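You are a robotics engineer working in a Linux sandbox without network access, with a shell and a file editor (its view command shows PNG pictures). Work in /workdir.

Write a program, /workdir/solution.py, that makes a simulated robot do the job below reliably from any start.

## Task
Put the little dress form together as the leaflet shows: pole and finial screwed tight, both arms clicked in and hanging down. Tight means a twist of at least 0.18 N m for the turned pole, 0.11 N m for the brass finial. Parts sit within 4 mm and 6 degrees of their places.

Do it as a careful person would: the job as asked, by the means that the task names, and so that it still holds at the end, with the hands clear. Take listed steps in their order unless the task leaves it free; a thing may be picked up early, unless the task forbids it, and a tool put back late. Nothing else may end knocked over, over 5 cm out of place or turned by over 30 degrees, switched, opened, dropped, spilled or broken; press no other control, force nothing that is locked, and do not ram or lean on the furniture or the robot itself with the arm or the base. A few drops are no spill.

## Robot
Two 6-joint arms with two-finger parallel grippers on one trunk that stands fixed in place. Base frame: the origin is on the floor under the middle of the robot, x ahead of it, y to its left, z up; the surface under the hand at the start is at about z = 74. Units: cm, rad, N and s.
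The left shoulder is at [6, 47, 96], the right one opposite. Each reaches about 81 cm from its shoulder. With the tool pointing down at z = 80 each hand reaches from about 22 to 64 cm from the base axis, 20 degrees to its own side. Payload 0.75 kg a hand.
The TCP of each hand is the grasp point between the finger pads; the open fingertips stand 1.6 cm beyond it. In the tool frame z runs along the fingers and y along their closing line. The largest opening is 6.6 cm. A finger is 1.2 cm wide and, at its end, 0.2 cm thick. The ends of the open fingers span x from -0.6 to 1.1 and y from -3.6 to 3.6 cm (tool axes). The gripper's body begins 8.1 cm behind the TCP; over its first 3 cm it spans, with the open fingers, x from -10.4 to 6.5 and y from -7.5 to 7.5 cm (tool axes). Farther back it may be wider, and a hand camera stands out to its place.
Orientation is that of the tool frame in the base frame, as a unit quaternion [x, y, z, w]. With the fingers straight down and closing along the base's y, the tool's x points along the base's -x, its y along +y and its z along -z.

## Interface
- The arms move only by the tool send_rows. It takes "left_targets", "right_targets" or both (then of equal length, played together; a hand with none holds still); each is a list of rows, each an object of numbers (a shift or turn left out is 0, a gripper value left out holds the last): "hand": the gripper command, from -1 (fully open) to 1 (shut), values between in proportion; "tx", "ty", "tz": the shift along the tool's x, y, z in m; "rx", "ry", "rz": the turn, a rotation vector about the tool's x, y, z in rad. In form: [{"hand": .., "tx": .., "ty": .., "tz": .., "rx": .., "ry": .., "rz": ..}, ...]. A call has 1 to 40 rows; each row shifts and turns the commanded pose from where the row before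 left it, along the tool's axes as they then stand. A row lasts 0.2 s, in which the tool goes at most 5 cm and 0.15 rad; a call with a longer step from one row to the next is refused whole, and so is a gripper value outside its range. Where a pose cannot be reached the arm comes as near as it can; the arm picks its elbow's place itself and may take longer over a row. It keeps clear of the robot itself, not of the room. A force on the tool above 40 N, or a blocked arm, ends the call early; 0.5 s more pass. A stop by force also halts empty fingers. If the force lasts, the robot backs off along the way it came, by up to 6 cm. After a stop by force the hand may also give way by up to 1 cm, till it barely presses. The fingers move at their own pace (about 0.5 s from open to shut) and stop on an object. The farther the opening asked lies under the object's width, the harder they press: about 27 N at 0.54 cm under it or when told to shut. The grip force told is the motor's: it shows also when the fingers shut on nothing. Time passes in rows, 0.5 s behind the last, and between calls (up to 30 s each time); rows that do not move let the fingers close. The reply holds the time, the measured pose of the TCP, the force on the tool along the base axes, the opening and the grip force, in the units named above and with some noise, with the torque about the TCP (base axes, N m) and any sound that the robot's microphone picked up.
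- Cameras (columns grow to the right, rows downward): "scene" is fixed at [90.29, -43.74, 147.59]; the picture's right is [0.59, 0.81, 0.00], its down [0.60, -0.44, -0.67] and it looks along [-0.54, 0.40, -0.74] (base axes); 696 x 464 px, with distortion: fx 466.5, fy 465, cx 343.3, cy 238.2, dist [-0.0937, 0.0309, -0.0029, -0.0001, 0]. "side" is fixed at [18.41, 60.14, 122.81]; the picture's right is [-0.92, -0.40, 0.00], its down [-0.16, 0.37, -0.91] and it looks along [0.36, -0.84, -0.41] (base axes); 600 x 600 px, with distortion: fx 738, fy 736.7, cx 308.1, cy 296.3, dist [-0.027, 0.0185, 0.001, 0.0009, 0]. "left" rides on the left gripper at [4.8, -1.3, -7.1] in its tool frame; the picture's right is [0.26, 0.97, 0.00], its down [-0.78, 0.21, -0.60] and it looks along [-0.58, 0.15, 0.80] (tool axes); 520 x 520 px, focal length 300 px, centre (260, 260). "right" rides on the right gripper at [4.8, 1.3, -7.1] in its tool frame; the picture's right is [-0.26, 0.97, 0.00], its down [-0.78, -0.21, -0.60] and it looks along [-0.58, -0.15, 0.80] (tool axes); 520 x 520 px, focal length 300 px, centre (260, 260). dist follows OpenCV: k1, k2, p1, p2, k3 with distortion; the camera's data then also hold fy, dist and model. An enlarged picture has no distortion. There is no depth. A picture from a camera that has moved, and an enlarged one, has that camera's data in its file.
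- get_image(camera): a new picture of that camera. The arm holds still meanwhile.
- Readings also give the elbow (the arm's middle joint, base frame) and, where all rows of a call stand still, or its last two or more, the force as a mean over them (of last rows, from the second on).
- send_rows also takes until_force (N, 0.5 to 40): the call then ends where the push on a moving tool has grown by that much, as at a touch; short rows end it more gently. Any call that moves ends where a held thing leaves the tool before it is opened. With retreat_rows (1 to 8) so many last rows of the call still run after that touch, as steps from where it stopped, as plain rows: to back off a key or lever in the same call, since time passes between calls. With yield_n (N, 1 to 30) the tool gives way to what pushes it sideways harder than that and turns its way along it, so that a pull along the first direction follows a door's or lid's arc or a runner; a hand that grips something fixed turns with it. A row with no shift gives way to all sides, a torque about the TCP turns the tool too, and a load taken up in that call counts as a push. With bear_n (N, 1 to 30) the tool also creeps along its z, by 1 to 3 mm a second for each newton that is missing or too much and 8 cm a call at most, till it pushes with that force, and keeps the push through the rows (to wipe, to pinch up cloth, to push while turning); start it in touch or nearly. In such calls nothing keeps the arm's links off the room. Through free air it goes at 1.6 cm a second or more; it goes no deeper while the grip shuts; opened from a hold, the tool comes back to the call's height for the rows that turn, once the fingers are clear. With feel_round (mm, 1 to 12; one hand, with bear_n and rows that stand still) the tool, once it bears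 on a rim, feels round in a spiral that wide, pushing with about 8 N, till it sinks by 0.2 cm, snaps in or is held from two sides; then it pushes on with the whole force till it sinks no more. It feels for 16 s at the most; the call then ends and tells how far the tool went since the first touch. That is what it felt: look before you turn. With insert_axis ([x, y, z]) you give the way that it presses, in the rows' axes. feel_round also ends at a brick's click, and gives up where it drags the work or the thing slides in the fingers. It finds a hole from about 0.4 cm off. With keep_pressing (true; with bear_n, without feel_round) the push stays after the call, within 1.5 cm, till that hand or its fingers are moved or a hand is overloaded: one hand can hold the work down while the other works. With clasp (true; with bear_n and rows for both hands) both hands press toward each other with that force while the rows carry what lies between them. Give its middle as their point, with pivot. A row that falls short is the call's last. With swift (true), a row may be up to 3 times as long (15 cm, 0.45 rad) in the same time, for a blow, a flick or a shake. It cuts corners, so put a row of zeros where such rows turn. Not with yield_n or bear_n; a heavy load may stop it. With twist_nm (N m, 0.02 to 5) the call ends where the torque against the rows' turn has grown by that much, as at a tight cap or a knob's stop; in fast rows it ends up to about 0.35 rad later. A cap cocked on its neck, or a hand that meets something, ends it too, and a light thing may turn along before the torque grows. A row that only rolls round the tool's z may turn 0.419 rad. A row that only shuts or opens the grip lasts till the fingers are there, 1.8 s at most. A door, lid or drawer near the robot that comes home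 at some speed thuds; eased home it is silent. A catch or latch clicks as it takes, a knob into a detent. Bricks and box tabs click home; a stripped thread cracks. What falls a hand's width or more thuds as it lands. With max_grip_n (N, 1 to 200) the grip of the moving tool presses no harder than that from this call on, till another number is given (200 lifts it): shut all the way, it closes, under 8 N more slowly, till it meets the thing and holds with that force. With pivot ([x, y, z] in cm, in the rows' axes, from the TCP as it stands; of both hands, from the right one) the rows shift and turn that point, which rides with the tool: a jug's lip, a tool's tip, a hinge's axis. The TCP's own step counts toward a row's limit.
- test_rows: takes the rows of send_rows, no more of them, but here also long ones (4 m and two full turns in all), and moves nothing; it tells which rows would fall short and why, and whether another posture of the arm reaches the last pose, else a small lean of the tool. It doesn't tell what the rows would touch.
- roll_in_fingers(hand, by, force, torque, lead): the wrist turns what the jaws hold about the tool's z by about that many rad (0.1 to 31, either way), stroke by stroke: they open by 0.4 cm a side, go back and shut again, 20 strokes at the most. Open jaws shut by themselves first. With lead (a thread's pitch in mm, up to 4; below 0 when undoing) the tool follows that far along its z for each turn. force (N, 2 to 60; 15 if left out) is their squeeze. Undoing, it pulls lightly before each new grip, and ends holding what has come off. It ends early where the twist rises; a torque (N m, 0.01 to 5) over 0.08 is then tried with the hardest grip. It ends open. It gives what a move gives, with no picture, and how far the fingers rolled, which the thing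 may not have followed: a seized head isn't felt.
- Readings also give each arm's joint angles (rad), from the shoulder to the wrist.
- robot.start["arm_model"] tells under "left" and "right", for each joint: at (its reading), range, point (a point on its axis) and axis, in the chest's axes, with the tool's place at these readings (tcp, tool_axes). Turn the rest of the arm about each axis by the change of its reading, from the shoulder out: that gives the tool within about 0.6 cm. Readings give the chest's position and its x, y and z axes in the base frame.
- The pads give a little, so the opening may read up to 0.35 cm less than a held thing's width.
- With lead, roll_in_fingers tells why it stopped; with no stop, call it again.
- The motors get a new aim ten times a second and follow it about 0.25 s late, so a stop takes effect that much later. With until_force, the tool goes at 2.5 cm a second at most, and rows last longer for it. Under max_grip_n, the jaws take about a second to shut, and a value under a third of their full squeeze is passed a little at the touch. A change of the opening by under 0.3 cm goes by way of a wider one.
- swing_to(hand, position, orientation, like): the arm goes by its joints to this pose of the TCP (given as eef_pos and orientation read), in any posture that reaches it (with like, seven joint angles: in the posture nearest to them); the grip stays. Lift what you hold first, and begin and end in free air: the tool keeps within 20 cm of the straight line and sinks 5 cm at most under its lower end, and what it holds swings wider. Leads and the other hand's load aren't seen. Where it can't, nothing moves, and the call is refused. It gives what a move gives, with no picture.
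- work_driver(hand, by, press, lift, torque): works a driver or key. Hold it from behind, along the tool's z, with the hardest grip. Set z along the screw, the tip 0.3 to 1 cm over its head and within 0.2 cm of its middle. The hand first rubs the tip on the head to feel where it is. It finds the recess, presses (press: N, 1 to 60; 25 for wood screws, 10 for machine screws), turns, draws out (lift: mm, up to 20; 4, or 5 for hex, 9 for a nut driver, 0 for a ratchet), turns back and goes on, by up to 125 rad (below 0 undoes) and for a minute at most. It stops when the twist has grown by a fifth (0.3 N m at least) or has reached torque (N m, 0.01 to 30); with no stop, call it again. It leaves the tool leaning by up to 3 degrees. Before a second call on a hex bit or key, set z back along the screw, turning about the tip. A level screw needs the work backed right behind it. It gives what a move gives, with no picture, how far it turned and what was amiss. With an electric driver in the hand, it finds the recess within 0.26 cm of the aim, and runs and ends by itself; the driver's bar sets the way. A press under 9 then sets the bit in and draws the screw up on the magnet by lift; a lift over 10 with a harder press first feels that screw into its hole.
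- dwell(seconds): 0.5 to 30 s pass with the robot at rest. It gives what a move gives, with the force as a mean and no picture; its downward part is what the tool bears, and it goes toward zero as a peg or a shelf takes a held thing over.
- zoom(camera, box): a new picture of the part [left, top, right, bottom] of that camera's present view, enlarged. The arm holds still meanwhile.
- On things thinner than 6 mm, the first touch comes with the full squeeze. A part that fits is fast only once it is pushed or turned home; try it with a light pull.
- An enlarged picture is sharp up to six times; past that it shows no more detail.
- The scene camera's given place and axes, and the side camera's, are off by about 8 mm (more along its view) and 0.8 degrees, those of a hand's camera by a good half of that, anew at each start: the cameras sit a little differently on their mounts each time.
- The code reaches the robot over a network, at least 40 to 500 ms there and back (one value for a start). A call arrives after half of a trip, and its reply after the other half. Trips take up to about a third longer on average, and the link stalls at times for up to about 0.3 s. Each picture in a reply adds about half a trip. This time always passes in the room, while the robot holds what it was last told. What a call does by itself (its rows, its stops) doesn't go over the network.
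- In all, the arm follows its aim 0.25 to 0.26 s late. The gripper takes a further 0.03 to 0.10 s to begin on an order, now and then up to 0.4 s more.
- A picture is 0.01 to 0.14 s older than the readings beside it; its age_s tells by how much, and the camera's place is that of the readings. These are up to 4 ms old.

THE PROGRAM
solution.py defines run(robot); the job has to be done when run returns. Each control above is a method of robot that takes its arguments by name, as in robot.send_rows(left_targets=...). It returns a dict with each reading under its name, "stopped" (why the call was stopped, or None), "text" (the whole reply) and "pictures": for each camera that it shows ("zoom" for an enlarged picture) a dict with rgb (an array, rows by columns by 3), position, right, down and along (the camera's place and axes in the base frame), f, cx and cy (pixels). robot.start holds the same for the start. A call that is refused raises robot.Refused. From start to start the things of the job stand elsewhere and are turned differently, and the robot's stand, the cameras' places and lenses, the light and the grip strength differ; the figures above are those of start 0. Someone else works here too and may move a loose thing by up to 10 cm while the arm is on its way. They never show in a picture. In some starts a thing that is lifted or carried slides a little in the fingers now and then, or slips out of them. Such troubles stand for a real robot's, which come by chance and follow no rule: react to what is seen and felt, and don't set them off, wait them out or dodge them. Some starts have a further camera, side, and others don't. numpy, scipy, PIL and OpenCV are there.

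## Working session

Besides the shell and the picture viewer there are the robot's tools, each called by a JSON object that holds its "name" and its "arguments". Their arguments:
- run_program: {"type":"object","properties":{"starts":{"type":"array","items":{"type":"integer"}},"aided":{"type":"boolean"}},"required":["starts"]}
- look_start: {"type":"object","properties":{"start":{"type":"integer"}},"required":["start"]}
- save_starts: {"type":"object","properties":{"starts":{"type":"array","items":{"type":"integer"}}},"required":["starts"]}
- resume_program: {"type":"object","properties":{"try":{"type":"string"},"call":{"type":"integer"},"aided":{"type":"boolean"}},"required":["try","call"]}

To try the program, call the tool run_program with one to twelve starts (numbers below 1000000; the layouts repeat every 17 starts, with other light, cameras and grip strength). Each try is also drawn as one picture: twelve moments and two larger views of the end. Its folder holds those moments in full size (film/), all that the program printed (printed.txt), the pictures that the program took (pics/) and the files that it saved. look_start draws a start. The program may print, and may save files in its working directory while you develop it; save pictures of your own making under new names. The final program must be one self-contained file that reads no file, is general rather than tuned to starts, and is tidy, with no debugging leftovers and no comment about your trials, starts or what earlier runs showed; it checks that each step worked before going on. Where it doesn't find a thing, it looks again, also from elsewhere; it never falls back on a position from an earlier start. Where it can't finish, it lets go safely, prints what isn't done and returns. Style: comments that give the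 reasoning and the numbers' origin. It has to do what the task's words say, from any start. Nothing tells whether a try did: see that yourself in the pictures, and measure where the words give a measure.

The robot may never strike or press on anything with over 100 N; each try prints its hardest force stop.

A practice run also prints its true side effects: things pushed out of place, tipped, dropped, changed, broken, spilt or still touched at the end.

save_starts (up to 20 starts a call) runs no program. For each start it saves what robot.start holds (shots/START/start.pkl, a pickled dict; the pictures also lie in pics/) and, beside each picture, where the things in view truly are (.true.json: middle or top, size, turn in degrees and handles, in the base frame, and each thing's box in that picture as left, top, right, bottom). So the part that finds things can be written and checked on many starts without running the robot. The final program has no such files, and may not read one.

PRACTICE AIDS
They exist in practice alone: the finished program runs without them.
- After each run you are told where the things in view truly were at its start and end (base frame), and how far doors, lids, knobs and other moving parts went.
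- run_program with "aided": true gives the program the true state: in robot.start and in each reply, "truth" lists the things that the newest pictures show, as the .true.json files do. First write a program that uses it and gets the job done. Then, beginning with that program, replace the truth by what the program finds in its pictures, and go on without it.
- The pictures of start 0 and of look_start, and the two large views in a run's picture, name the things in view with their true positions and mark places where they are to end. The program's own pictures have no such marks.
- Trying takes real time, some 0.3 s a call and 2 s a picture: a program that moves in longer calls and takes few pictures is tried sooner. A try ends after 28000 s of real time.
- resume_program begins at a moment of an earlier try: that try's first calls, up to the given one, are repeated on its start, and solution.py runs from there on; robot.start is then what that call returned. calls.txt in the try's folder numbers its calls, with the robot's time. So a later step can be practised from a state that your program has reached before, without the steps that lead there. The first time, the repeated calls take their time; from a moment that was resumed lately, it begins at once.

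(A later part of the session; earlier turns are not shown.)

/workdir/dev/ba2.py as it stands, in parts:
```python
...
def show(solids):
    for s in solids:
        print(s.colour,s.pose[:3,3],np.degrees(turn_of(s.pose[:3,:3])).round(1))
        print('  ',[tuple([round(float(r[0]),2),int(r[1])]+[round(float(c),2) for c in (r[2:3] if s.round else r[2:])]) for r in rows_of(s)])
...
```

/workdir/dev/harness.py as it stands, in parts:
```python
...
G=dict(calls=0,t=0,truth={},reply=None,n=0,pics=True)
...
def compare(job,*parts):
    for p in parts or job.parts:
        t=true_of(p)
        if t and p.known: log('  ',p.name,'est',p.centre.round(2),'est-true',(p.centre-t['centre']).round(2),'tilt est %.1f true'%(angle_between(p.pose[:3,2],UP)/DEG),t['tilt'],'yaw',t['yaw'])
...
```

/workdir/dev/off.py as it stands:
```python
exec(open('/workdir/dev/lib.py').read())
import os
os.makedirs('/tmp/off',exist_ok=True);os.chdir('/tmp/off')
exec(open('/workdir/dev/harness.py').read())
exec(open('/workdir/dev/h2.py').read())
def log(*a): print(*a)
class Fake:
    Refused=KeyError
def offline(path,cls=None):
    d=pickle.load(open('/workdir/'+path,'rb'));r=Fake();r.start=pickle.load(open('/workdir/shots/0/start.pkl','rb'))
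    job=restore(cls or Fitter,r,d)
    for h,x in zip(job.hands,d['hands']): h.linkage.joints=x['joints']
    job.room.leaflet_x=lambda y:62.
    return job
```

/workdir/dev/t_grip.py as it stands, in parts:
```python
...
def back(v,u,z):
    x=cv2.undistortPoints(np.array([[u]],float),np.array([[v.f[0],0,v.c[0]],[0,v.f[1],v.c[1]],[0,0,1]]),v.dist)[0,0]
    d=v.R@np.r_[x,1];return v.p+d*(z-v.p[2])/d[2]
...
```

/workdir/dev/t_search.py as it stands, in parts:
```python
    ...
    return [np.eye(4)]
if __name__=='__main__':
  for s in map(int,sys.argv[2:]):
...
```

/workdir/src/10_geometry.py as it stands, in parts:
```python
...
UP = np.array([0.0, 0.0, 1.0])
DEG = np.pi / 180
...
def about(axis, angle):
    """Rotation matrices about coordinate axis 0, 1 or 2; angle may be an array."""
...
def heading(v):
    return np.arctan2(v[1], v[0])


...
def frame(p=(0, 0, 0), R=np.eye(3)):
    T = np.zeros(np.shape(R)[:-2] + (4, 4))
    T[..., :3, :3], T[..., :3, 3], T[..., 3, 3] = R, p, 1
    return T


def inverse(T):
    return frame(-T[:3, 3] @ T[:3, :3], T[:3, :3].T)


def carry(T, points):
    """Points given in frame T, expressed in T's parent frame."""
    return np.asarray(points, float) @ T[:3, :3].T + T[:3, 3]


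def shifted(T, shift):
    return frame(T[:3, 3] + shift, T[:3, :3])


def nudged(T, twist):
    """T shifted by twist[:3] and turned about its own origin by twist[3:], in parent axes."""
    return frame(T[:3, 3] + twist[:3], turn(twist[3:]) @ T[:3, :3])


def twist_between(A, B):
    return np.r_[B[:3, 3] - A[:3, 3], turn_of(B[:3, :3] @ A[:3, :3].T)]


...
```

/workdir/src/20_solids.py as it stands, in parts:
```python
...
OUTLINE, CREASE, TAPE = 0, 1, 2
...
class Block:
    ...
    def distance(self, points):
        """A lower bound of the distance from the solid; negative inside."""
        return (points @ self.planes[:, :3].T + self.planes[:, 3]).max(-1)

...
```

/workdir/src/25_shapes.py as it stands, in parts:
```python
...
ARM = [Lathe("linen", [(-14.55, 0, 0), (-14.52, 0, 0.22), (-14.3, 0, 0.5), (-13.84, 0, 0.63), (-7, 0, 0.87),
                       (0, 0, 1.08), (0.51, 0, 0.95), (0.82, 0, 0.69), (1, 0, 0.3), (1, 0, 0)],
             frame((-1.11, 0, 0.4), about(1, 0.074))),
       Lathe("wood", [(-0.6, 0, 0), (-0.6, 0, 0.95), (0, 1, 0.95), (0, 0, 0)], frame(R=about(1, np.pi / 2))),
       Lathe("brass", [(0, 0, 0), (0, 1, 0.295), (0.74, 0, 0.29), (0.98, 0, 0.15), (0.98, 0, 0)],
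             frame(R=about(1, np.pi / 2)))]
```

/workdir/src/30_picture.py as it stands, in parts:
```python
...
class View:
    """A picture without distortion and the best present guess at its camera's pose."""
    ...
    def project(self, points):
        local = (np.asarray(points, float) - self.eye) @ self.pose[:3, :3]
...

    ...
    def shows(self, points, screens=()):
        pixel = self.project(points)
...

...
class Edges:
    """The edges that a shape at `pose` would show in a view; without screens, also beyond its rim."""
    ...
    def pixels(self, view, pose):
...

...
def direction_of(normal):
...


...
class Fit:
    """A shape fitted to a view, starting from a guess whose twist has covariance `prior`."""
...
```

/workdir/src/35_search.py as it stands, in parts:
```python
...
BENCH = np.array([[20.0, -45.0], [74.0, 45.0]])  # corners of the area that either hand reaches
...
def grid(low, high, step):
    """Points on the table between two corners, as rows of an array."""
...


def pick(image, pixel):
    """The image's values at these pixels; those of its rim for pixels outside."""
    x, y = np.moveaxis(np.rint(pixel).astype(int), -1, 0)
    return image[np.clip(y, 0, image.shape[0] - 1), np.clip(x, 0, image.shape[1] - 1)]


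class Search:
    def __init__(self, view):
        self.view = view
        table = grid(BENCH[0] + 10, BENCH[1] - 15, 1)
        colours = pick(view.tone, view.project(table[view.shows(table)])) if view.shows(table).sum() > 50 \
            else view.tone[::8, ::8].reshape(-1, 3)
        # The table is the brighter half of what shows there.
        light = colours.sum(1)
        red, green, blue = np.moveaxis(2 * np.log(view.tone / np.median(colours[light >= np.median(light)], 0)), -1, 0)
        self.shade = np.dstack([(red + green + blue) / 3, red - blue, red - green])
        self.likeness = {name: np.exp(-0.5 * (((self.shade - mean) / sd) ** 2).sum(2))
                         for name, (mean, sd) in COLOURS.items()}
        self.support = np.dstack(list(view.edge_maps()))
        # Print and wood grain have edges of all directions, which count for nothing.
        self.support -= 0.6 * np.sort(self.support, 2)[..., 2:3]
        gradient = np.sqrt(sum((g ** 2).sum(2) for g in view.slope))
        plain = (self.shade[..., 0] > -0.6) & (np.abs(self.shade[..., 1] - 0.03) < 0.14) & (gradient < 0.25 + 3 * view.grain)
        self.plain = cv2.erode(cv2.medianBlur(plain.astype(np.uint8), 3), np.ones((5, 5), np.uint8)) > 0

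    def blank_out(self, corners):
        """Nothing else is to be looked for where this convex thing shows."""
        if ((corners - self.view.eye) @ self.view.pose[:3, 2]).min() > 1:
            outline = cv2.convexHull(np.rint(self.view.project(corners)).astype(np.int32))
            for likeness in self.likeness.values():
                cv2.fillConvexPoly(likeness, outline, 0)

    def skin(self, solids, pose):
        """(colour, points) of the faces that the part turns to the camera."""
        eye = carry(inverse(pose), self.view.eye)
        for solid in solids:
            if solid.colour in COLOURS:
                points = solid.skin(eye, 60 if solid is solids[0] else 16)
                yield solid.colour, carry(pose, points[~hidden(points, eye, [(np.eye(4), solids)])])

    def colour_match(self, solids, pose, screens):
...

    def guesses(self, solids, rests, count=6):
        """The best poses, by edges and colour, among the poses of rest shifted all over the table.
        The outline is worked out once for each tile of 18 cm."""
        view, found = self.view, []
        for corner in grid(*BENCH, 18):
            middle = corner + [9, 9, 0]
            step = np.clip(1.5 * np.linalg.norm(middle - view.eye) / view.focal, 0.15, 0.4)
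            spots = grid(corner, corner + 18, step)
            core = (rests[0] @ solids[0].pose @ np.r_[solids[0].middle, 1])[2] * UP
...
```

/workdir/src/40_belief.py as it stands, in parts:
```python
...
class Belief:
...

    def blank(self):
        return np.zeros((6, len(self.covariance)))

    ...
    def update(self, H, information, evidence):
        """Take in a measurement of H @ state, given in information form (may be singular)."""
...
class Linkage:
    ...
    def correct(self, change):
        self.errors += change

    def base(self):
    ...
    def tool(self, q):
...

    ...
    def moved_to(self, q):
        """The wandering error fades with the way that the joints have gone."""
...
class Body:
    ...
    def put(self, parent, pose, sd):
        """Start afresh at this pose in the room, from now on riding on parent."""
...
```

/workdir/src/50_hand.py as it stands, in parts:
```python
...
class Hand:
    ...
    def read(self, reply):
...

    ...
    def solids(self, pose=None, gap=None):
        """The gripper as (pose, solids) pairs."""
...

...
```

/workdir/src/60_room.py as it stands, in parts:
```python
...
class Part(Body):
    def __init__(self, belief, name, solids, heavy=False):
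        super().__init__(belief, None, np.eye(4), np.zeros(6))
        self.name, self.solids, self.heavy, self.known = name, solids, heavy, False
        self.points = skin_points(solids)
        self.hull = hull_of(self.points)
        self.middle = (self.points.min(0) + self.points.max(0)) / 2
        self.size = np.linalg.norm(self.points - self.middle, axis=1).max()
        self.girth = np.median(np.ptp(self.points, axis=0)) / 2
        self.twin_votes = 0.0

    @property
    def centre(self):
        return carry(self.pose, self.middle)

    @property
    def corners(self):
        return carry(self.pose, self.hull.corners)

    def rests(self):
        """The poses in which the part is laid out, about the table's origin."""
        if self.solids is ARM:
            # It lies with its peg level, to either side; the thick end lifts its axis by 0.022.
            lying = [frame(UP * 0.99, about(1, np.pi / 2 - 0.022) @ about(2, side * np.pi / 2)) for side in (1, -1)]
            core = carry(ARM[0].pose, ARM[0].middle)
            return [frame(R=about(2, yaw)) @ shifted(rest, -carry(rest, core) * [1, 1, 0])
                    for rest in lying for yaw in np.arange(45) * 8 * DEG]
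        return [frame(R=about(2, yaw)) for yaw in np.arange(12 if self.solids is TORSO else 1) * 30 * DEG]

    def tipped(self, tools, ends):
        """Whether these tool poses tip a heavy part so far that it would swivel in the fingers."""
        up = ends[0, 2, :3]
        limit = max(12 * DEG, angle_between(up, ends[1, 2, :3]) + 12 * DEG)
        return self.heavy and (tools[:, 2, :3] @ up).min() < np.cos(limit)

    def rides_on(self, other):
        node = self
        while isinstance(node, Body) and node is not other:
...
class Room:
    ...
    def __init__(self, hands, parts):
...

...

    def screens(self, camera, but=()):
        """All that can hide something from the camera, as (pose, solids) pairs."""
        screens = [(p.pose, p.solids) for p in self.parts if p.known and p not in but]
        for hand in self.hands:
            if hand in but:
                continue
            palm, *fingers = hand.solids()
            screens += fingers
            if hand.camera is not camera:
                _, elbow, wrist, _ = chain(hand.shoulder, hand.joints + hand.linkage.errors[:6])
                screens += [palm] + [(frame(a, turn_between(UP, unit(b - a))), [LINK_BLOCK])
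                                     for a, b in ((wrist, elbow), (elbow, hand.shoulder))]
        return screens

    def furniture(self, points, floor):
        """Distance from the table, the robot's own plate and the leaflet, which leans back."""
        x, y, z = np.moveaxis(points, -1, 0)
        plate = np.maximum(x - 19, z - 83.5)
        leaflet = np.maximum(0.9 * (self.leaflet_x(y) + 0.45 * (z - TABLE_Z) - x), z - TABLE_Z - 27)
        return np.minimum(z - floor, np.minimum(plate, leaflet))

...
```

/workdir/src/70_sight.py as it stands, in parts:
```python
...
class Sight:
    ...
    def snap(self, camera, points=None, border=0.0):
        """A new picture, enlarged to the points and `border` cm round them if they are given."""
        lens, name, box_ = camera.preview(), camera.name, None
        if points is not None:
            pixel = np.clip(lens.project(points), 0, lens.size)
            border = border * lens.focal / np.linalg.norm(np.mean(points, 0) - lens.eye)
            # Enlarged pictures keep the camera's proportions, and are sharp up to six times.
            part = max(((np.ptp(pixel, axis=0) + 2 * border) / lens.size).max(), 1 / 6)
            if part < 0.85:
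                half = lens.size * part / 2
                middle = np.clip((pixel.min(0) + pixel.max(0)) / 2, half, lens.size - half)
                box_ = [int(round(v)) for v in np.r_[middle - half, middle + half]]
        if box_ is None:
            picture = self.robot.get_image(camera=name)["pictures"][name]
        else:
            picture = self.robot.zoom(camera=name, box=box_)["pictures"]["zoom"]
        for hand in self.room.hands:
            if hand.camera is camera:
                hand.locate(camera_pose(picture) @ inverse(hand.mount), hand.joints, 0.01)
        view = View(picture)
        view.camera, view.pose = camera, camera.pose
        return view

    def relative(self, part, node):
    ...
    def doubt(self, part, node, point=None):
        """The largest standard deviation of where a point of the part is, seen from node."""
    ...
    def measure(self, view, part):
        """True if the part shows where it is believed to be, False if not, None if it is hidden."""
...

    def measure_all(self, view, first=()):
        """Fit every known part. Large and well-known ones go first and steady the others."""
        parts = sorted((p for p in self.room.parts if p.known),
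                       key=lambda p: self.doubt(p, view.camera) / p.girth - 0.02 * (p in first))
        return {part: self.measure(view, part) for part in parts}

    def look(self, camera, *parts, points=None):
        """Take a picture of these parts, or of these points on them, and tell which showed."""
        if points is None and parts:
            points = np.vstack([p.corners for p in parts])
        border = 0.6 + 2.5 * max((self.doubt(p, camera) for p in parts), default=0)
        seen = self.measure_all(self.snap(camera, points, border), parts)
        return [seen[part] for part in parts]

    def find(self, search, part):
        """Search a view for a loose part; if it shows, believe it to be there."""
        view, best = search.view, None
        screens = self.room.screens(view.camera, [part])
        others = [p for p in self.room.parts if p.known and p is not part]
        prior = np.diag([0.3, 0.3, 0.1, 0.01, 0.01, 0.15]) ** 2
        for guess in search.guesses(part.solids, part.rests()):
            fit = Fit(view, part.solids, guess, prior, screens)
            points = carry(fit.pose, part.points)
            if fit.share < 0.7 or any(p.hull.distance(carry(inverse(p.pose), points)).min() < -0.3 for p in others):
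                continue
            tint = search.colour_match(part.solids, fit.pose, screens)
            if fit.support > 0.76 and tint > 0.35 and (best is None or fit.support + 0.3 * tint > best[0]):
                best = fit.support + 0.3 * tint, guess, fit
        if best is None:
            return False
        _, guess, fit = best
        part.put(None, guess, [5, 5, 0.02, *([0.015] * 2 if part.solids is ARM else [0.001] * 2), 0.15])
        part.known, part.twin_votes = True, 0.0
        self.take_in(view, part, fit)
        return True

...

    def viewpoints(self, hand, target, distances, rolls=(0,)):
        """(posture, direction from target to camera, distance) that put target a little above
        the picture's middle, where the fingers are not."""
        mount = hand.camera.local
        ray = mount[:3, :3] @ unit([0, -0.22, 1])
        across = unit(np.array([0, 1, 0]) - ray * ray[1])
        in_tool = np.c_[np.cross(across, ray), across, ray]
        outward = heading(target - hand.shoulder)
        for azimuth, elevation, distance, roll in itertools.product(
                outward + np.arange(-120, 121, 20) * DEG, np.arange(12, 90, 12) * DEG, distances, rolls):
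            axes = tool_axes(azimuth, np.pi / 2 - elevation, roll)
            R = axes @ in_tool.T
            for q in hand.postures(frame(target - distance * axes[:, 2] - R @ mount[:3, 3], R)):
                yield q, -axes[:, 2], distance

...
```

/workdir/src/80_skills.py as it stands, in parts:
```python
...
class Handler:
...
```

View /tmp/a.png

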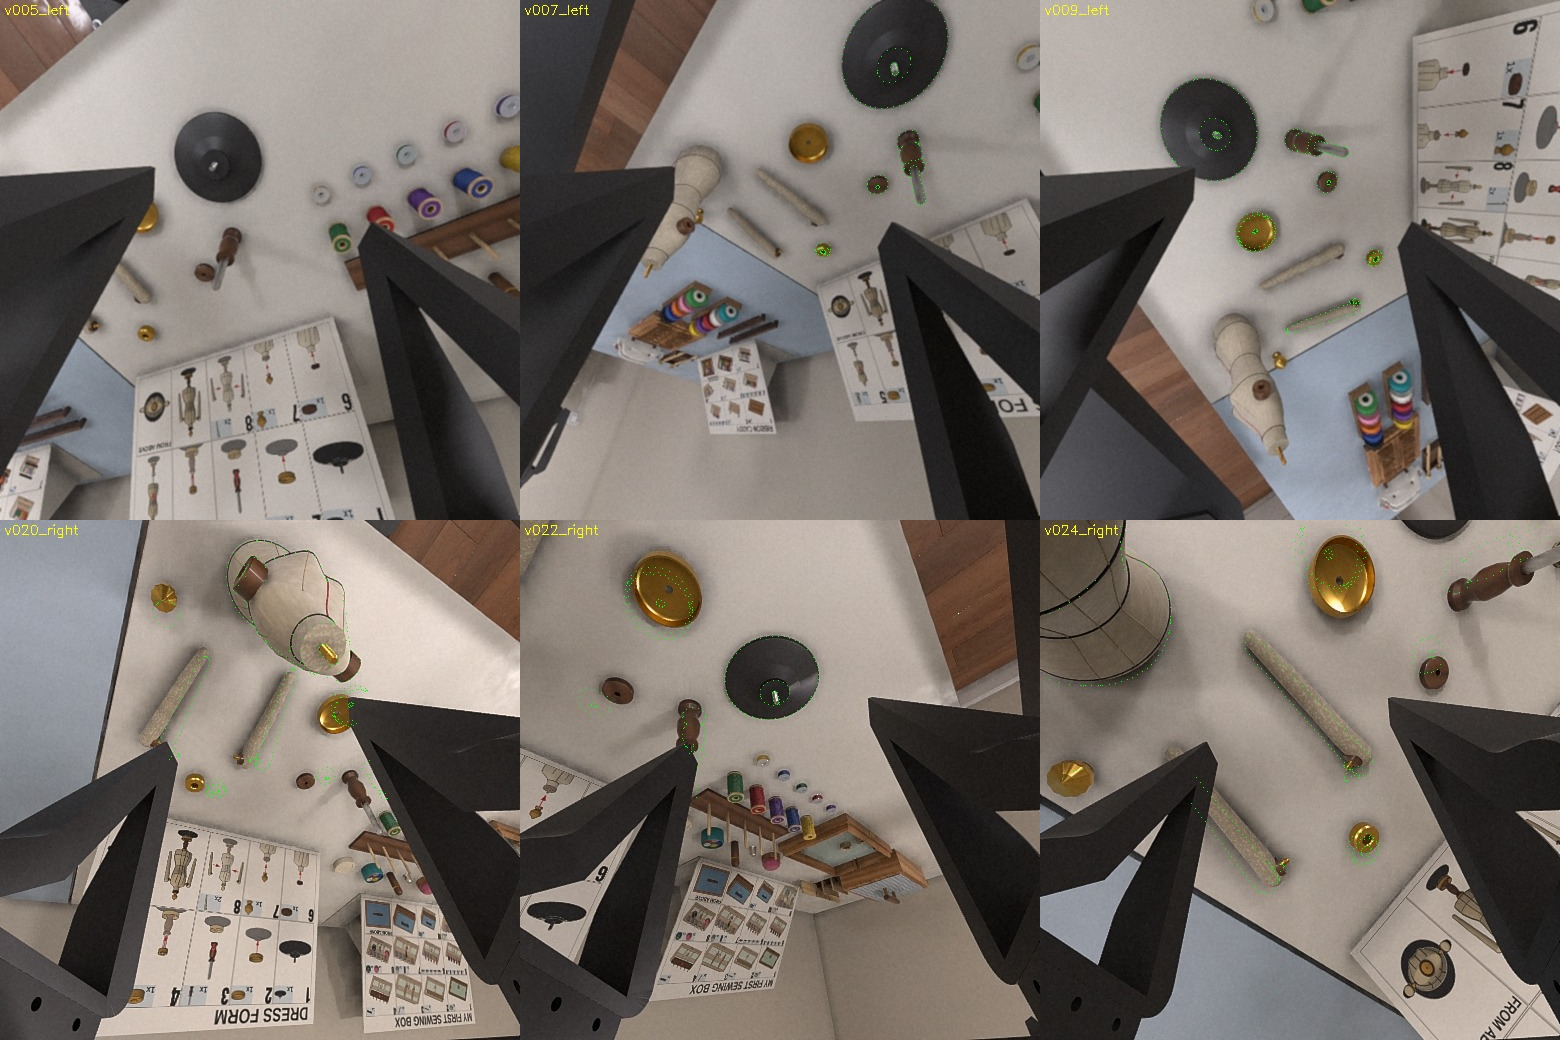

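```bash
cd /workdir && python3 - <<'E'
p='src/40_belief.py';s=open(p).read()
s=s.replace('''    def blank(self):''','''    def save(self):
        return self.covariance.copy(), [dict(vars(node)) for node in self.nodes]

    def restore(self, saved):
        self.covariance = saved[0].copy()
        for node, state in zip(self.nodes, saved[1]):
            vars(node).update(state)

    def blank(self):''')
s=s.replace("        self.errors += change\n","        self.errors = self.errors + change\n")
open(p,'w').write(s)

p='src/60_room.py';s=open(p).read()
s=s.replace("        self.twin_votes = 0.0\n","")
old=s[s.index("    def rests(self):"):s.index("    def tipped(self")]
new='''    @property
    def stuffed(self):
        return self.solids[0].colour == "linen"

    def rests(self):
        """The poses in which the part is laid out, about the table's origin, without their twins."""
        if self.solids is ARM:
            # It lies with its peg level; the thick end lifts its axis by 0.022.
            rest = frame(UP * 0.99, about(1, np.pi / 2 - 0.022) @ about(2, np.pi / 2))
            rest = shifted(rest, -carry(rest @ ARM[0].pose, ARM[0].middle) * [1, 1, 0])
            return [frame(R=about(2, yaw)) @ rest for yaw in np.arange(45) * 8 * DEG]
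        return [frame(R=about(2, yaw)) for yaw in np.arange(9 if self.stuffed else 1) * 20 * DEG]

    def twins(self, pose):
        """A stuffed part looks much the same after half a turn about its length."""
        axis = self.solids[0].pose
        return [pose, pose @ axis @ frame(R=about(2, np.pi)) @ inverse(axis)] if self.stuffed else [pose]

'''
s=s.replace(old,new)
old=s[s.index("    def screens(self"):s.index("    def furniture(self")]
new='''    def part_screens(self, but):
        return [(p.pose, p.solids) for p in self.parts if p.known and p not in but]

    def screens(self, camera, but=()):
        """All that can hide something from the camera, as (pose, solids) pairs."""
        screens = self.part_screens(but)
'''+old[old.index("        for hand in self.hands:"):]
s=s.replace(old,new)
open(p,'w').write(s)

p='src/70_sight.py';s=open(p).read()
old=s[s.index("    def measure_all(self"):s.index("    def look(self")]
new='''    def measure_all(self, view, first=()):
        """Fit every known part. Large, hard and well-known ones go first and steady the others.
        If most of those then fail, the first match was a false one and is taken back."""
        parts = sorted((p for p in self.room.parts if p.known),
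                       key=lambda p: self.doubt(p, view.camera) / p.girth * (1 + 2 * p.stuffed) - 0.02 * (p in first))
        saved, loose = self.belief.save(), {p: self.doubt(p, view.camera) > 0.4 for p in parts}
        for _ in range(3):
            seen = {part: self.measure(view, part) for part in parts}
            shown = [part for part in parts if seen[part]]
            if not shown or not loose[shown[0]] or list(seen.values()).count(False) <= len(shown):
                return seen
            self.belief.restore(saved)
            parts.append(parts.pop(parts.index(shown[0])))
        return dict.fromkeys(parts)

'''
s=s.replace(old,new)
old=s[s.index("    def find(self"):s.index("    def viewpoints(self")]
new='''    def scan(self, camera, points=None):
        """Take a wide view, measure the known parts in it and make it ready for searching."""
        view = self.snap(camera, points, 2)
        seen = self.measure_all(view)
        search = Search(view, self.room.screens(camera, self.room.parts))
        search.seen = seen
        return search

    def judge(self, part, pose, searches):
        """(weight of evidence, mean edge support, mean colour match, fitted pose) over the views."""
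        prior = np.diag([0.25, 0.25, 0.1, 0.015, 0.015, 0.1]) ** 2
        rows, screens = [], self.room.part_screens([part])
        for search in searches:
            hiding = search.robot_screens() + screens
            if search.view.shows(carry(pose, part.hull.corners), hiding).mean() > 0.3:
                fit = Fit(search.view, part.solids, pose, prior, hiding)
                if fit.share > 0.4 and fit.count >= 15:
                    rows.append([fit.share, fit.support, search.colour_match(part.solids, fit.pose, hiding),
                                 *fit.twist * [1, 1, 0, 0, 0, 1]])
        if not rows:
            return 0, 0, 0, pose
        rows = np.array(rows)
        support, tint, *twist = np.average(rows[:, 1:], 0, rows[:, 0] * rows[:, 1] ** 0 + 1e-9)
        return rows[:, 0].sum(), support, tint, nudged(pose, np.array(twist))

    def find(self, part, searches, evidence=1.6):
        """Search the views for a loose part. What one of them suggests must hold up in all."""
        others = [p for p in self.room.parts if p.known and p is not part]
        candidates = []
        for search in searches:
            search.refresh()
            for guess in search.guesses(part.solids, part.rests(), [p.corners for p in others]):
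                _, support, tint, pose = self.judge(part, guess, [search])
                points = carry(pose, part.points)
                if support > 0.55 and tint > 0.3 and \\
                        all(p.hull.distance(carry(inverse(p.pose), points)).min() > -0.3 for p in others):
                    candidates.append((support, pose))
        verdicts = [self.judge(part, twin, searches) for pose in distinct(candidates, 5) for twin in part.twins(pose)]
        verdicts = [v for v in verdicts if v[0] >= evidence and v[2] > 0.35]
        if not verdicts:
            return False
        _, support, _, pose = max(verdicts, key=lambda v: v[1] + 0.3 * v[2])
        _, support, _, pose = self.judge(part, pose, searches)
        if support < (0.68 if part.stuffed else 0.76):
            return False
        part.put(None, pose, [0.8, 0.8, 0.02, *[0.015 if part.solids is ARM else 0.001] * 2, 0.06])
        part.known = True
        return True

'''
s=s.replace(old,new).replace(" * rows[:, 1] ** 0 + 1e-9","")
s=s.replace('''        view.camera, view.pose = camera, camera.pose
''','''        view.camera, view.pose = camera, camera.pose
        view.joints = None if camera.parent is None else camera.parent.joints
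''')
open(p,'w').write(s)

p='src/35_search.py';s=open(p).read()
s=s.replace('''    def __init__(self, view):
        self.view = view
''','''    def __init__(self, view, screens):
        self.view, self.screens = view, [(inverse(view.pose) @ pose, solids) for pose, solids in screens]
''')
old=s[s.index("    def blank_out"):s.index("    def skin(self")]
new='''    def refresh(self):
        """Set the view's pose by what has been learnt about its camera since."""
        view, camera = self.view, self.view.camera
        view.pose = camera.pose if view.joints is None else camera.parent.tool(view.joints) @ camera.local

    def robot_screens(self):
        return [(self.view.pose @ pose, solids) for pose, solids in self.screens]

'''
s=s.replace(old,new)
old=s[s.index("    def guesses"):]
new='''    def guesses(self, solids, rests, taken):
        """The best poses, by edges and colour, among the poses of rest shifted all over the table,
        leaving out where the `taken` convex things show. An outline serves for a tile of 18 cm."""
        view, found, body = self.view, [], solids[0]
        likeness = self.likeness[body.colour].copy()
        for corners in taken:
            if ((corners - view.eye) @ view.pose[:3, 2]).min() > 1:
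                cv2.fillConvexPoly(likeness, cv2.convexHull(np.rint(view.project(corners)).astype(np.int32)), 0)
        promising = cv2.blur(likeness, (7, 7)) > 0.25 + 0.1 * (body.colour == "linen")
        for corner in grid(*BENCH, 18):
            step = np.clip(2 * np.linalg.norm(corner + [9, 9, 0] - view.eye) / view.focal, 0.2, 0.4)
            spots = grid(corner, corner + 18, max(step, 0.05 * body.reach))
            core = spots + carry(rests[0] @ body.pose, body.middle)
            spots = spots[view.shows(core) & pick(promising, view.project(core))]
            for rest in rests if len(spots) else ():
                pose, shifts = shifted(rest, spots.mean(0)), (spots - spots.mean(0))[:, None]
                skin = carry(pose, body.skin(carry(inverse(pose), view.eye), 40))
                tint = pick(likeness, view.project(skin + shifts)).mean(1) if len(skin) else np.zeros(1)
                if tint.max() < 0.35:
                    continue
                shifts, tint = shifts[tint >= 0.35], tint[tint >= 0.35]
                edges = Edges(view, solids[:1], pose, None, 7)
                directions = direction_of(edges.pixels(view, pose)[1])
                lines = pick(self.support, view.project(carry(pose, edges.points) + shifts), directions)
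                score = lines[:, edges.kind != TAPE].mean(1) + 0.4 * tint
                for _ in range(3):
                    best = score.argmax()
                    found.append((score[best], shifted(pose, shifts[best, 0])))
                    score[np.linalg.norm(shifts - shifts[best], axis=2)[:, 0] < 1.5] = 0
        return distinct(found, 5)


def distinct(scored, count):
    """The best few of these (score, pose) pairs that lie 1.5 cm or 20 degrees apart."""
    kept = []
    for _, pose in sorted(scored, key=lambda pair: -pair[0]):
        if len(kept) < count and all(np.abs(twist_between(pose, other) * [1, 1, 1, 4, 4, 4]).max() > 1.5
                                     for other in kept):
            kept.append(pose)
    return kept
'''
s=s.replace(old,new)
s=s.replace('''def pick(image, pixel):''','''def pick(image, pixel, *layer):''').replace("np.clip(x, 0, image.shape[1] - 1)]","np.clip(x, 0, image.shape[1] - 1), *layer]").replace("    return image[np.clip(y, 0, image.shape[0] - 1), np.clip(x, 0, image.shape[1] - 1), *layer]","    return image[(np.clip(y, 0, image.shape[0] - 1), np.clip(x, 0, image.shape[1] - 1), *layer)]")
open(p,'w').write(s)
E
cat > dev/t_survey.py <<'E'
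exec(open('/workdir/dev/off.py').read())
G['pics']=False
def replay(path):
    d=pickle.load(open('/workdir/'+path+'/rec.pkl','rb'));r=Fake();r.start=d['start'];job=Handler(r);G['truth']=d['start']['truth']
    cams={c.name:c for c in job.belief.nodes if isinstance(c,Camera)}
    def scan(i):
        name,pic,hs=d['rec'][i]
        def snap(*a):
            for h,(q,g) in zip(job.hands,hs): h.linkage.moved_to(q);h.gap=g
            v=View(pic);c=v.camera=cams[name];v.pose=c.pose;v.joints=None if c.parent is None else c.parent.joints;return v
        job.sight.snap=snap;G['calls']=i
        return job.sight.scan(cams[name])
    return job,scan,d
_j=Sight.judge
def judge(s,part,pose,searches):
    r=_j(s,part,pose,searches)
    if len(searches)>1 and G.get('judge',1):
        c=carry(r[3],part.middle);print('      ',part.name,'w%.1f s%.2f t%.2f'%r[:3],'d%.1f'%min([np.linalg.norm(c-t['centre']) for t in G['truth'] if t['name']==part.name]+[99]),'yaw %.0f'%(heading(r[3][:3,0])/DEG))
    return r
Sight.judge=judge
if __name__=='__main__':
  for s in sys.argv[1:]:
    job,scan,d=replay('runs/031_start'+s);S=job.sight;n=len(d['rec']);ss=[]
    for i in(n-2,n-1,0,1,7,8):
        x=scan(i);ss.append(x)
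        for p in(job.foot,job.dish,job.pole):
            if not p.known and S.find(p,[x],.7): print('anchor',p.name,S.measure(x.view,p))
    for p in sorted(job.parts,key=lambda p:-p.girth):
        t=time.process_time()
        if not p.known: print(p.name,S.find(p,ss),'%.1fs'%(time.process_time()-t))
    for i in list(range(2,7))+list(range(9,14)): scan(i)
    compare(job)
E
python3 dev/t_survey.py 1 | cut -c1-250
```

```text
v014_scene f1003 
anchor iron foot True
anchor pin dish True
anchor turned pole True
v015_side f843 foot 0.87/4/1.0 d[-0.62 -1.54  0.63], dish 0.93/1/1.0 d[ 0.11  0.4  -0.18], pole 0.90/1/1.0 d[ 0.01 -0.26  0.09]
v000_left f300 foot 0.97/1/1.0 d[-1.33 -0.75  0.07], pole 0.80/2/1.0 d[ 0.25  0.42 -0.1 ]
v001_left f300 foot 0.91/5/0.9 d[ 0.52  0.47 -0.06], dish 0.88/1/1.0, pole 0.82/1/1.0 d[ 0.04 -0.03 -0.08]
v007_right f300 dish 0.71/1/1.0 d[ 0.31 -1.53 -1.22], pole 0.85/3/1.0 d[ 0.65 -0.47 -2.58]
v008_right f300 foot 0.98/6/1.0 d[-0.2  -0.23  1.12], dish 0.86/2/1.0 d[0.13 0.02 0.13], pole 0.82/1/0.8
       linen torso w3.8 s0.75 t0.57 d0.8 yaw 78
       linen torso w3.8 s0.89 t0.60 d0.8 yaw -102
       linen torso w3.7 s0.61 t0.47 d0.6 yaw 100
       linen torso w3.8 s0.68 t0.49 d0.7 yaw -84
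       linen torso w3.7 s0.45 t0.50 d0.5 yaw -1
       linen torso w3.6 s0.46 t0.47 d0.4 yaw -179
       linen torso w3.8 s0.89 t0.60 d0.8 yaw -102
linen torso True 3.3s
       padded arm w4.0 s0.80 t0.78 d0.9 yaw 73
       padded arm w4.0 s0.71 t0.62 d0.8 yaw -99
       padded arm w4.0 s0.68 t0.54 d0.7 yaw -107
       padded arm w4.0 s0.64 t0.58 d0.6 yaw 78
       padded arm w4.6 s0.57 t0.44 d1.6 yaw 95
       padded arm w4.0 s0.73 t0.63 d0.8 yaw -81
       padded arm w4.0 s0.64 t0.42 d0.8 yaw -90
       padded arm w4.0 s0.66 t0.43 d1.9 yaw 99
       padded arm w3.6 s0.50 t0.24 d55.9 yaw 129
       padded arm w3.5 s0.39 t0.18 d55.6 yaw -46
       padded arm w4.0 s0.80 t0.79 d0.9 yaw 73
padded arm True 4.0s
       padded arm w4.6 s0.64 t0.47 d1.8 yaw 89
       padded arm w4.4 s0.78 t0.68 d1.0 yaw -86
       padded arm w4.6 s0.60 t0.44 d2.7 yaw 83
       padded arm w4.5 s0.54 t0.44 d1.8 yaw -86
       padded arm w4.0 s0.64 t0.42 d0.8 yaw -90
       padded arm w4.0 s0.66 t0.43 d1.9 yaw 99
       padded arm w3.6 s0.50 t0.24 d55.9 yaw 129
       padded arm w3.5 s0.39 t0.18 d55.6 yaw -46
       padded arm w4.4 s0.80 t0.68 d1.1 yaw -85
padded arm True 3.7s
       neck cap w6.0 s0.99 t0.67 d1.1 yaw 0
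       neck cap w2.0 s0.69 t0.52 d45.8 yaw -0
       neck cap w5.0 s0.42 t0.71 d39.4 yaw 0
       neck cap w4.0 s0.53 t0.72 d25.1 yaw 0
       neck cap w6.0 s0.99 t0.67 d1.1 yaw 0
neck cap True 0.6s
       brass collar w5.0 s0.86 t0.67 d1.0 yaw -0
       brass collar w2.0 s0.59 t0.30 d60.8 yaw -0
       brass collar w2.7 s0.61 t0.35 d59.5 yaw -0
       brass collar w2.0 s0.49 t0.24 d62.3 yaw 0
       brass collar w4.0 s0.48 t0.40 d44.4 yaw -0
       brass collar w5.0 s0.86 t0.67 d1.0 yaw 0
brass collar True 0.7s
       brass finial w3.0 s0.95 t0.80 d0.8 yaw 0
       brass finial w5.0 s0.50 t0.36 d67.3 yaw -0
       brass finial w4.0 s0.52 t0.36 d59.6 yaw -0
       brass finial w4.0 s0.45 t0.31 d63.4 yaw 0
       brass finial w4.8 s0.42 t0.32 d71.8 yaw 0
       brass finial w3.0 s0.95 t0.80 d0.8 yaw 0
brass finial True 0.6s
v002_left f300 foot 0.92/1/1.0 d[ 0.21 -0.42  0.27], dish 0.90/0/1.0, pole 0.83/1/1.0, torso 0.89/3/1.0 d[-0.04  0.13  0.21], cap 0.94/0/1.0, collar 0.82/0/1.0, finial 0.88/0/1.0, arm 0.76/0/1.0, arm 0.70/0/1.0 d[-0.01 -0.41 -0.02]
v003_left f300 foot 0.97/4/0.5 d[-0.29  0.17  0.1 ], dish 0.83/5/1.0 d[-0.04  0.04  0.08], pole 0.87/3/0.8, cap 0.99/0/1.0, arm 0.78/8/0.6 d[-0.04 -0.15  0.08]
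v004_left f300 foot 0.97/1/0.3 d[0.04 0.03 0.09], dish 0.80/0/0.8, pole 0.85/1/1.0, cap 0.84/1/0.6, collar 0.72/1/1.0, arm 0.96/0/0.7, arm 0.87/0/0.8
v005_left f300 foot 0.97/1/0.2 d[ 0.02 -0.12  0.01], dish 0.83/3/1.0 d[ 0.01 -0.1   0.17], cap 0.99/0/1.0, pole 0.89/1/1.0, collar 0.87/0/1.0, arm 0.81/1/0.7
v006_left f300 foot 0.91/2/0.6 d[-0.04  0.03  0.11], dish 0.89/0/1.0, pole 0.89/1/1.0, cap 0.99/0/1.0, collar 0.75/0/1.0, arm 0.87/2/0.7, arm 0.71/0/0.5
v009_right f300 dish 0.90/1/1.0 d[ 0.17 -0.21  0.04], torso 0.94/0/0.3, cap 1.00/1/1.0, collar 0.96/2/1.0 d[0.01 0.1  0.03], pole 0.90/2/0.8, finial 0.94/1/1.0 d[ 0.06  0.1  -0.06], arm 0.80/1/1.0, arm 0.75/1/0.8
v010_right f300 foot 0.88/2/1.0 d[-0.07  0.47  0.53], dish 0.93/1/1.0 d[ 0.01  0.09 -0.06], torso 0.86/4/0.4 d[0.08 0.13 0.02], collar 0.94/1/1.0, finial 0.90/4/0.7 d[-0.01 -0.09 -0.06], cap 0.78/0/1.0, pole 0.85/0/1.0, arm 0.84/2/1.0, arm 0.88/1/1.0
v011_right f300 foot 0.93/1/0.8 d[0.18 0.02 0.11], dish 0.95/0/1.0, torso 0.87/10/0.9 d[0.08 0.   0.14], finial 0.88/0/1.0, arm 0.90/0/1.0
v012_right f300 foot 0.93/2/1.0 d[-0.11 -0.18 -0.06], dish 0.93/1/1.0, torso 0.94/1/0.2, collar 0.96/1/1.0 d[-0.04 -0.02 -0.1 ], pole 0.92/0/0.7, arm 0.89/0/1.0, arm 0.82/1/1.0
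v013_right f300 dish 0.96/1/0.9 d[0.16 0.01 0.08], torso 0.96/1/0.5, finial 0.99/0/1.0, cap 0.79/0/1.0, pole 0.85/0/1.0, arm 0.83/1/1.0, arm 0.71/1/1.0
   iron foot est [41.3  10.85 76.01] est-true [0.4  0.85 0.01] tilt est 0.0 true 0 yaw -91.0
   pin dish est [42.07 -2.86 74.61] est-true [ 0.47  0.74 -0.09] tilt est 0.0 true 0 yaw -158.0
   turned pole est [51.29  6.91 80.3 ] est-true [ 0.49  0.81 -0.  ] tilt est 0.0 true 0 yaw -72.0
   brass collar est [ 61.05 -17.24  74.7 ] est-true [ 0.65  0.66 -0.  ] tilt est 0.0 true 0 yaw -62.0
   linen torso est [ 32.78 -18.83  84.97] est-true [ 0.38  0.57 -0.03] tilt est 0.0 true 0 yaw -102.0
   neck cap est [54.67 -0.18 74.49] est-true [ 0.47  0.82 -0.01] tilt est 0.0 true 0 yaw -90.0
   brass finial est [ 37.96 -28.06  75.79] est-true [ 0.46  0.54 -0.01] tilt est 0.0 true 0 yaw 99.0
   padded arm est [ 49.02 -23.58  74.84] est-true [ 0.52  0.62 -0.06] tilt est 88.6 true 90 yaw -17.0
   padded arm est [ 47.49 -12.53  74.83] est-true [ 0.59  0.67 -0.07] tilt est 88.5 true 90 yaw -175.0
```

```bash
cd /workdir && (python3 dev/t_survey.py 10 > /tmp/s10.txt & python3 dev/t_survey.py 11 15 > /tmp/s11.txt; wait; cat /tmp/s10.txt /tmp/s11.txt | grep -v "^v00[2-69]\|^v01[0-3]" | awk '!/^       / || / d[0-2]\.[0-9] / || / s0\.[7-9]/' | cut -c1-170)
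```

```text
v014_scene f840 
anchor iron foot True
anchor turned pole True
v015_side f722 foot 0.86/3/0.8 d[-1.75  0.39 -0.81], pole 0.87/1/1.0 d[-0.24  0.07 -0.01]
anchor pin dish True
v000_left f300 foot 0.92/1/0.7 d[-1.1  -1.91  0.35], dish 0.89/0/1.0 d[-0.05 -0.06 -0.17], pole 0.82/2/1.0 d[ 0.04 -0.02 -0.1 ]
v001_left f300 foot 0.92/3/1.0 d[ 0.35 -0.08  0.37]
v007_right f300 
v008_right f300 foot 0.92/1/1.0 d[-1.49  1.67  0.33], dish 0.33/15/1.0 d[ 0.87 -0.01 -0.8 ], pole 0.91/1/1.0 d[-0.13  0.15 -0.13]
       linen torso w3.8 s0.88 t0.57 d0.9 yaw 98
       linen torso w3.8 s0.74 t0.59 d0.8 yaw -82
       linen torso w3.7 s0.59 t0.39 d1.4 yaw 67
       linen torso w3.7 s0.56 t0.43 d1.4 yaw -117
       linen torso w3.7 s0.51 t0.41 d0.8 yaw 25
       linen torso w3.7 s0.49 t0.42 d1.2 yaw -159
       linen torso w3.8 s0.88 t0.57 d0.9 yaw 98
linen torso True 3.7s
       padded arm w4.0 s0.70 t0.63 d0.7 yaw 95
       padded arm w4.0 s0.71 t0.62 d1.9 yaw -78
       padded arm w5.5 s0.54 t0.51 d1.4 yaw 77
       padded arm w5.3 s0.65 t0.71 d0.8 yaw -97
       padded arm w5.5 s0.53 t0.51 d2.7 yaw 76
       padded arm w5.2 s0.56 t0.61 d2.1 yaw -98
       padded arm w4.9 s0.59 t0.51 d0.9 yaw -109
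       padded arm w5.0 s0.50 t0.49 d1.2 yaw 77
       padded arm w4.0 s0.71 t0.62 d1.9 yaw -78
padded arm True 6.3s
       padded arm w5.5 s0.54 t0.51 d1.4 yaw 77
       padded arm w5.3 s0.65 t0.71 d0.8 yaw -97
       padded arm w5.5 s0.53 t0.51 d2.7 yaw 76
       padded arm w5.2 s0.56 t0.61 d2.1 yaw -98
       padded arm w5.4 s0.63 t0.68 d1.0 yaw -99
padded arm False 5.7s
       neck cap w4.0 s0.97 t0.53 d0.7 yaw 0
       neck cap w4.0 s0.97 t0.53 d0.7 yaw 0
neck cap True 0.5s
       brass collar w4.0 s0.86 t0.63 d0.7 yaw -0
       brass collar w4.0 s0.86 t0.63 d0.7 yaw -0
brass collar True 0.5s
       brass finial w6.0 s0.83 t0.59 d0.9 yaw 0
       brass finial w6.0 s0.83 t0.58 d0.9 yaw 0
brass finial True 0.5s
   iron foot est [44.65  2.62 76.  ] est-true [ 0.65 -0.28  0.  ] tilt est 0.0 true 0 yaw -97.0
   pin dish est [45.62 26.49 74.61] est-true [ 0.62 -0.01 -0.09] tilt est 0.0 true 0 yaw -89.0
   turned pole est [53.77 14.59 80.29] est-true [ 0.77 -0.11 -0.01] tilt est 0.0 true 0 yaw -106.0
   brass collar est [33.95 -9.56 74.7 ] est-true [ 0.55 -0.36 -0.  ] tilt est 0.0 true 0 yaw 143.0
   linen torso est [38.72 17.02 84.99] est-true [ 0.62 -0.08  0.09] tilt est 0.0 true 0 yaw 98.0
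   neck cap est [29.95  2.08 74.48] est-true [ 0.55 -0.32 -0.02] tilt est 0.0 true 0 yaw -48.0
   brass finial est [54.39  0.18 75.8 ] est-true [ 0.69 -0.22 -0.  ] tilt est 0.0 true 0 yaw 29.0
   padded arm est [ 44.51 -17.93  74.9 ] est-true [ 0.71 -1.53  0.  ] tilt est 89.2 true 90 yaw 3.0
v014_scene f722 
anchor iron foot True
anchor pin dish True
anchor turned pole True
v015_side f1041 foot 0.96/3/1.0 d[ 1.02 -1.05 -0.48], dish 0.87/1/1.0 d[ 0.16 -0.15 -0.19], pole 0.90/1/1.0 d[ 0.08 -0.18 -0.1 ]
v000_left f300 foot 0.94/2/0.9 d[-0.18  0.46 -0.61], dish 0.87/2/0.8 d[-0.02  0.11 -0.33], pole 0.88/1/1.0
v001_left f300 pole 0.91/1/1.0 d[ 0.01  0.16 -0.1 ]
v007_right f300 dish 0.50/18/1.0 d[  1.67 -11.45 -12.94]
v008_right f300 foot 0.90/1/0.5 d[-0.06  0.58  0.05], dish 0.95/1/0.7 d[-0.21  0.54 -0.61], pole 0.88/3/1.0 d[ 0.63  0.27 -0.43]
       linen torso w3.3 s0.77 t0.49 d0.6 yaw 82
       linen torso w3.3 s0.90 t0.48 d0.6 yaw -98
       linen torso w3.4 s0.58 t0.36 d1.5 yaw 104
       linen torso w3.3 s0.67 t0.43 d1.3 yaw -81
       linen torso w3.2 s0.61 t0.36 d0.6 yaw 111
       linen torso w3.3 s0.67 t0.37 d0.5 yaw -70
       linen torso w3.2 s0.45 t0.33 d0.6 yaw 158
       linen torso w3.2 s0.45 t0.33 d0.5 yaw -21
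       linen torso w3.3 s0.90 t0.48 d0.6 yaw -98
linen torso True 4.5s
       padded arm w5.3 s0.81 t0.65 d0.8 yaw 72
       padded arm w5.0 s0.78 t0.60 d2.1 yaw -100
       padded arm w5.3 s0.68 t0.54 d1.1 yaw 57
       padded arm w5.5 s0.79 t0.64 d0.4 yaw -116
       padded arm w5.4 s0.56 t0.46 d2.2 yaw -95
       padded arm w4.9 s0.59 t0.47 d1.2 yaw 89
       padded arm w4.6 s0.71 t0.42 d19.8 yaw -10
       padded arm w4.8 s0.68 t0.51 d0.3 yaw -124
       padded arm w5.5 s0.65 t0.51 d0.7 yaw 61
       padded arm w5.3 s0.82 t0.66 d0.8 yaw 72
padded arm True 7.0s
       padded arm w5.3 s0.68 t0.54 d1.1 yaw 57
       padded arm w5.5 s0.79 t0.64 d0.4 yaw -116
       padded arm w4.6 s0.71 t0.42 d19.8 yaw -10
       padded arm w4.8 s0.68 t0.51 d0.3 yaw -124
       padded arm w5.5 s0.65 t0.51 d0.7 yaw 61
       padded arm w5.4 s0.53 t0.48 d1.3 yaw 67
       padded arm w5.5 s0.62 t0.50 d0.4 yaw -106
       padded arm w5.2 s0.60 t0.56 d1.8 yaw 54
       padded arm w5.5 s0.71 t0.54 d0.8 yaw -116
       padded arm w5.5 s0.78 t0.64 d0.3 yaw -116
padded arm True 6.5s
       neck cap w4.0 s0.99 t0.65 d0.4 yaw -0
       neck cap w4.0 s0.99 t0.65 d0.5 yaw -0
neck cap True 0.6s
       brass collar w4.0 s0.92 t0.65 d0.5 yaw -0
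       brass collar w4.0 s0.92 t0.66 d0.5 yaw 0
brass collar True 0.6s
       brass finial w4.8 s0.92 t0.63 d0.5 yaw -0
       brass finial w4.8 s0.92 t0.63 d0.5 yaw -0
brass finial True 0.6s
   iron foot est [37.14 26.09 76.01] est-true [-0.06 -0.21  0.01] tilt est 0.0 true 0 yaw 17.0
   pin dish est [59.4  25.1  74.63] est-true [ 0.1  -0.4  -0.07] tilt est 0.0 true 0 yaw 116.0
   turned pole est [50.16 12.27 80.29] est-true [-0.04 -0.43 -0.01] tilt est 0.0 true 0 yaw -113.0
   brass collar est [31.24  1.37 74.69] est-true [-0.26 -0.33 -0.01] tilt est 0.0 true 0 yaw -62.0
   linen torso est [29.75 -7.31 84.96] est-true [-0.25 -0.51  0.06] tilt est 0.0 true 0 yaw -97.0
   neck cap est [35.01 12.71 74.48] est-true [-0.19 -0.29 -0.02] tilt est 0.0 true 0 yaw 106.0
   brass finial est [60.71  4.89 75.8 ] est-true [ 0.01 -0.51  0.  ] tilt est 0.0 true 0 yaw 35.0
   padded arm est [ 50.71 -10.03  74.85] est-true [-0.19 -0.53 -0.05] tilt est 88.7 true 90 yaw -18.0
   padded arm est [48.73  4.01 74.87] est-true [-0.07 -0.49 -0.03] tilt est 88.9 true 90 yaw 157.0
v014_scene f926 
anchor iron foot True
anchor pin dish True
anchor turned pole True
v015_side f1006 foot 0.93/1/1.0 d[-0.71 -0.62 -1.31], dish 0.90/1/1.0 d[ 0.16 -0.11 -0.23], pole 0.92/1/1.0 d[ 0.08  0.12 -0.  ]
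v000_left f300 dish 0.95/1/1.0 d[-0.33 -1.14  0.15], pole 0.83/2/1.0 d[-0.06 -0.03 -0.55]
v001_left f300 foot 0.95/2/1.0 d[ 0.6   0.05 -0.03], dish 0.96/1/1.0 d[-0.    0.06  0.13], pole 0.94/0/1.0
v007_right f300 foot 0.93/1/1.0 d[0.99 0.44 1.81], dish 0.89/1/0.4 d[ 0.41 -0.29  0.14]
v008_right f300 foot 0.88/2/0.6 d[-0.67 -0.18 -0.24], dish 0.90/0/0.9
       linen torso w3.6 s0.78 t0.61 d0.3 yaw 83
       linen torso w3.6 s0.89 t0.62 d0.4 yaw -96
       linen torso w3.5 s0.57 t0.49 d0.6 yaw 111
       linen torso w3.5 s0.65 t0.49 d0.6 yaw -69
       linen torso w3.5 s0.53 t0.48 d0.5 yaw -7
       linen torso w3.4 s0.52 t0.47 d0.5 yaw 175
       linen torso w3.6 s0.51 t0.43 d1.6 yaw 120
       linen torso w3.6 s0.50 t0.41 d1.6 yaw -61
       linen torso w3.6 s0.89 t0.62 d0.4 yaw -96
linen torso True 3.2s
       padded arm w4.0 s0.86 t0.68 d0.5 yaw 111
       padded arm w4.0 s0.82 t0.63 d1.5 yaw -60
       padded arm w4.0 s0.65 t0.50 d1.8 yaw -84
       padded arm w4.0 s0.59 t0.44 d0.4 yaw 106
       padded arm w4.0 s0.67 t0.44 d1.5 yaw 77
       padded arm w3.6 s0.74 t0.61 d0.5 yaw -93
       padded arm w2.9 s0.67 t0.40 d0.7 yaw -100
       padded arm w3.4 s0.62 t0.37 d2.1 yaw 89
       padded arm w2.7 s0.49 t0.40 d2.0 yaw -86
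       padded arm w3.3 s0.57 t0.31 d2.4 yaw 96
       padded arm w4.0 s0.86 t0.68 d0.6 yaw 111
padded arm True 3.3s
       padded arm w2.6 s0.52 t0.41 d2.9 yaw -88
       padded arm w4.0 s0.67 t0.44 d1.5 yaw 77
       padded arm w3.6 s0.74 t0.61 d0.5 yaw -93
       padded arm w2.9 s0.67 t0.40 d0.7 yaw -100
       padded arm w3.4 s0.62 t0.37 d2.1 yaw 89
       padded arm w3.4 s0.57 t0.52 d2.2 yaw -108
       padded arm w3.6 s0.50 t0.40 d2.6 yaw 78
       padded arm w3.3 s0.45 t0.42 d1.6 yaw -82
       padded arm w3.5 s0.53 t0.40 d2.0 yaw 101
       padded arm w3.6 s0.80 t0.66 d0.5 yaw -91
padded arm True 2.9s
       neck cap w4.5 s0.94 t0.58 d0.3 yaw -0
       neck cap w4.5 s0.94 t0.58 d0.3 yaw -0
neck cap True 0.4s
       brass collar w4.0 s0.87 t0.72 d0.5 yaw -0
       brass collar w4.0 s0.87 t0.72 d0.5 yaw 0
brass collar True 0.5s
       brass finial w3.0 s0.94 t0.73 d0.4 yaw 0
       brass finial w3.0 s0.93 t0.73 d0.4 yaw 0
brass finial True 0.4s
   iron foot est [ 46.93 -10.16  76.  ] est-true [0.33 0.24 0.  ] tilt est 0.0 true 0 yaw -82.0
   pin dish est [57.92  6.32 74.63] est-true [ 0.32  0.42 -0.07] tilt est 0.0 true 0 yaw 5.0
   turned pole est [ 56.23 -13.59  80.3 ] est-true [ 0.43  0.21 -0.  ] tilt est 0.0 true 0 yaw -92.0
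   brass collar est [43.74 11.78 74.69] est-true [ 0.24  0.38 -0.01] tilt est 0.0 true 0 yaw -159.0
   linen torso est [ 38.42 -29.56  84.95] est-true [0.32 0.04 0.05] tilt est 0.0 true 0 yaw -96.0
   neck cap est [32.41  1.73 74.5 ] est-true [0.21 0.23 0.  ] tilt est 0.0 true 0 yaw 80.0
   brass finial est [ 34.19 -13.48  75.8 ] est-true [ 0.29  0.22 -0.  ] tilt est 0.0 true 0 yaw 130.0
   padded arm est [ 56.05 -28.79  74.84] est-true [ 0.45  0.21 -0.06] tilt est 88.7 true 90 yaw 20.0
   padded arm est [ 50.92 -20.6   74.89] est-true [ 0.32  0.3  -0.01] tilt est 89.0 true 90 yaw 179.0
```

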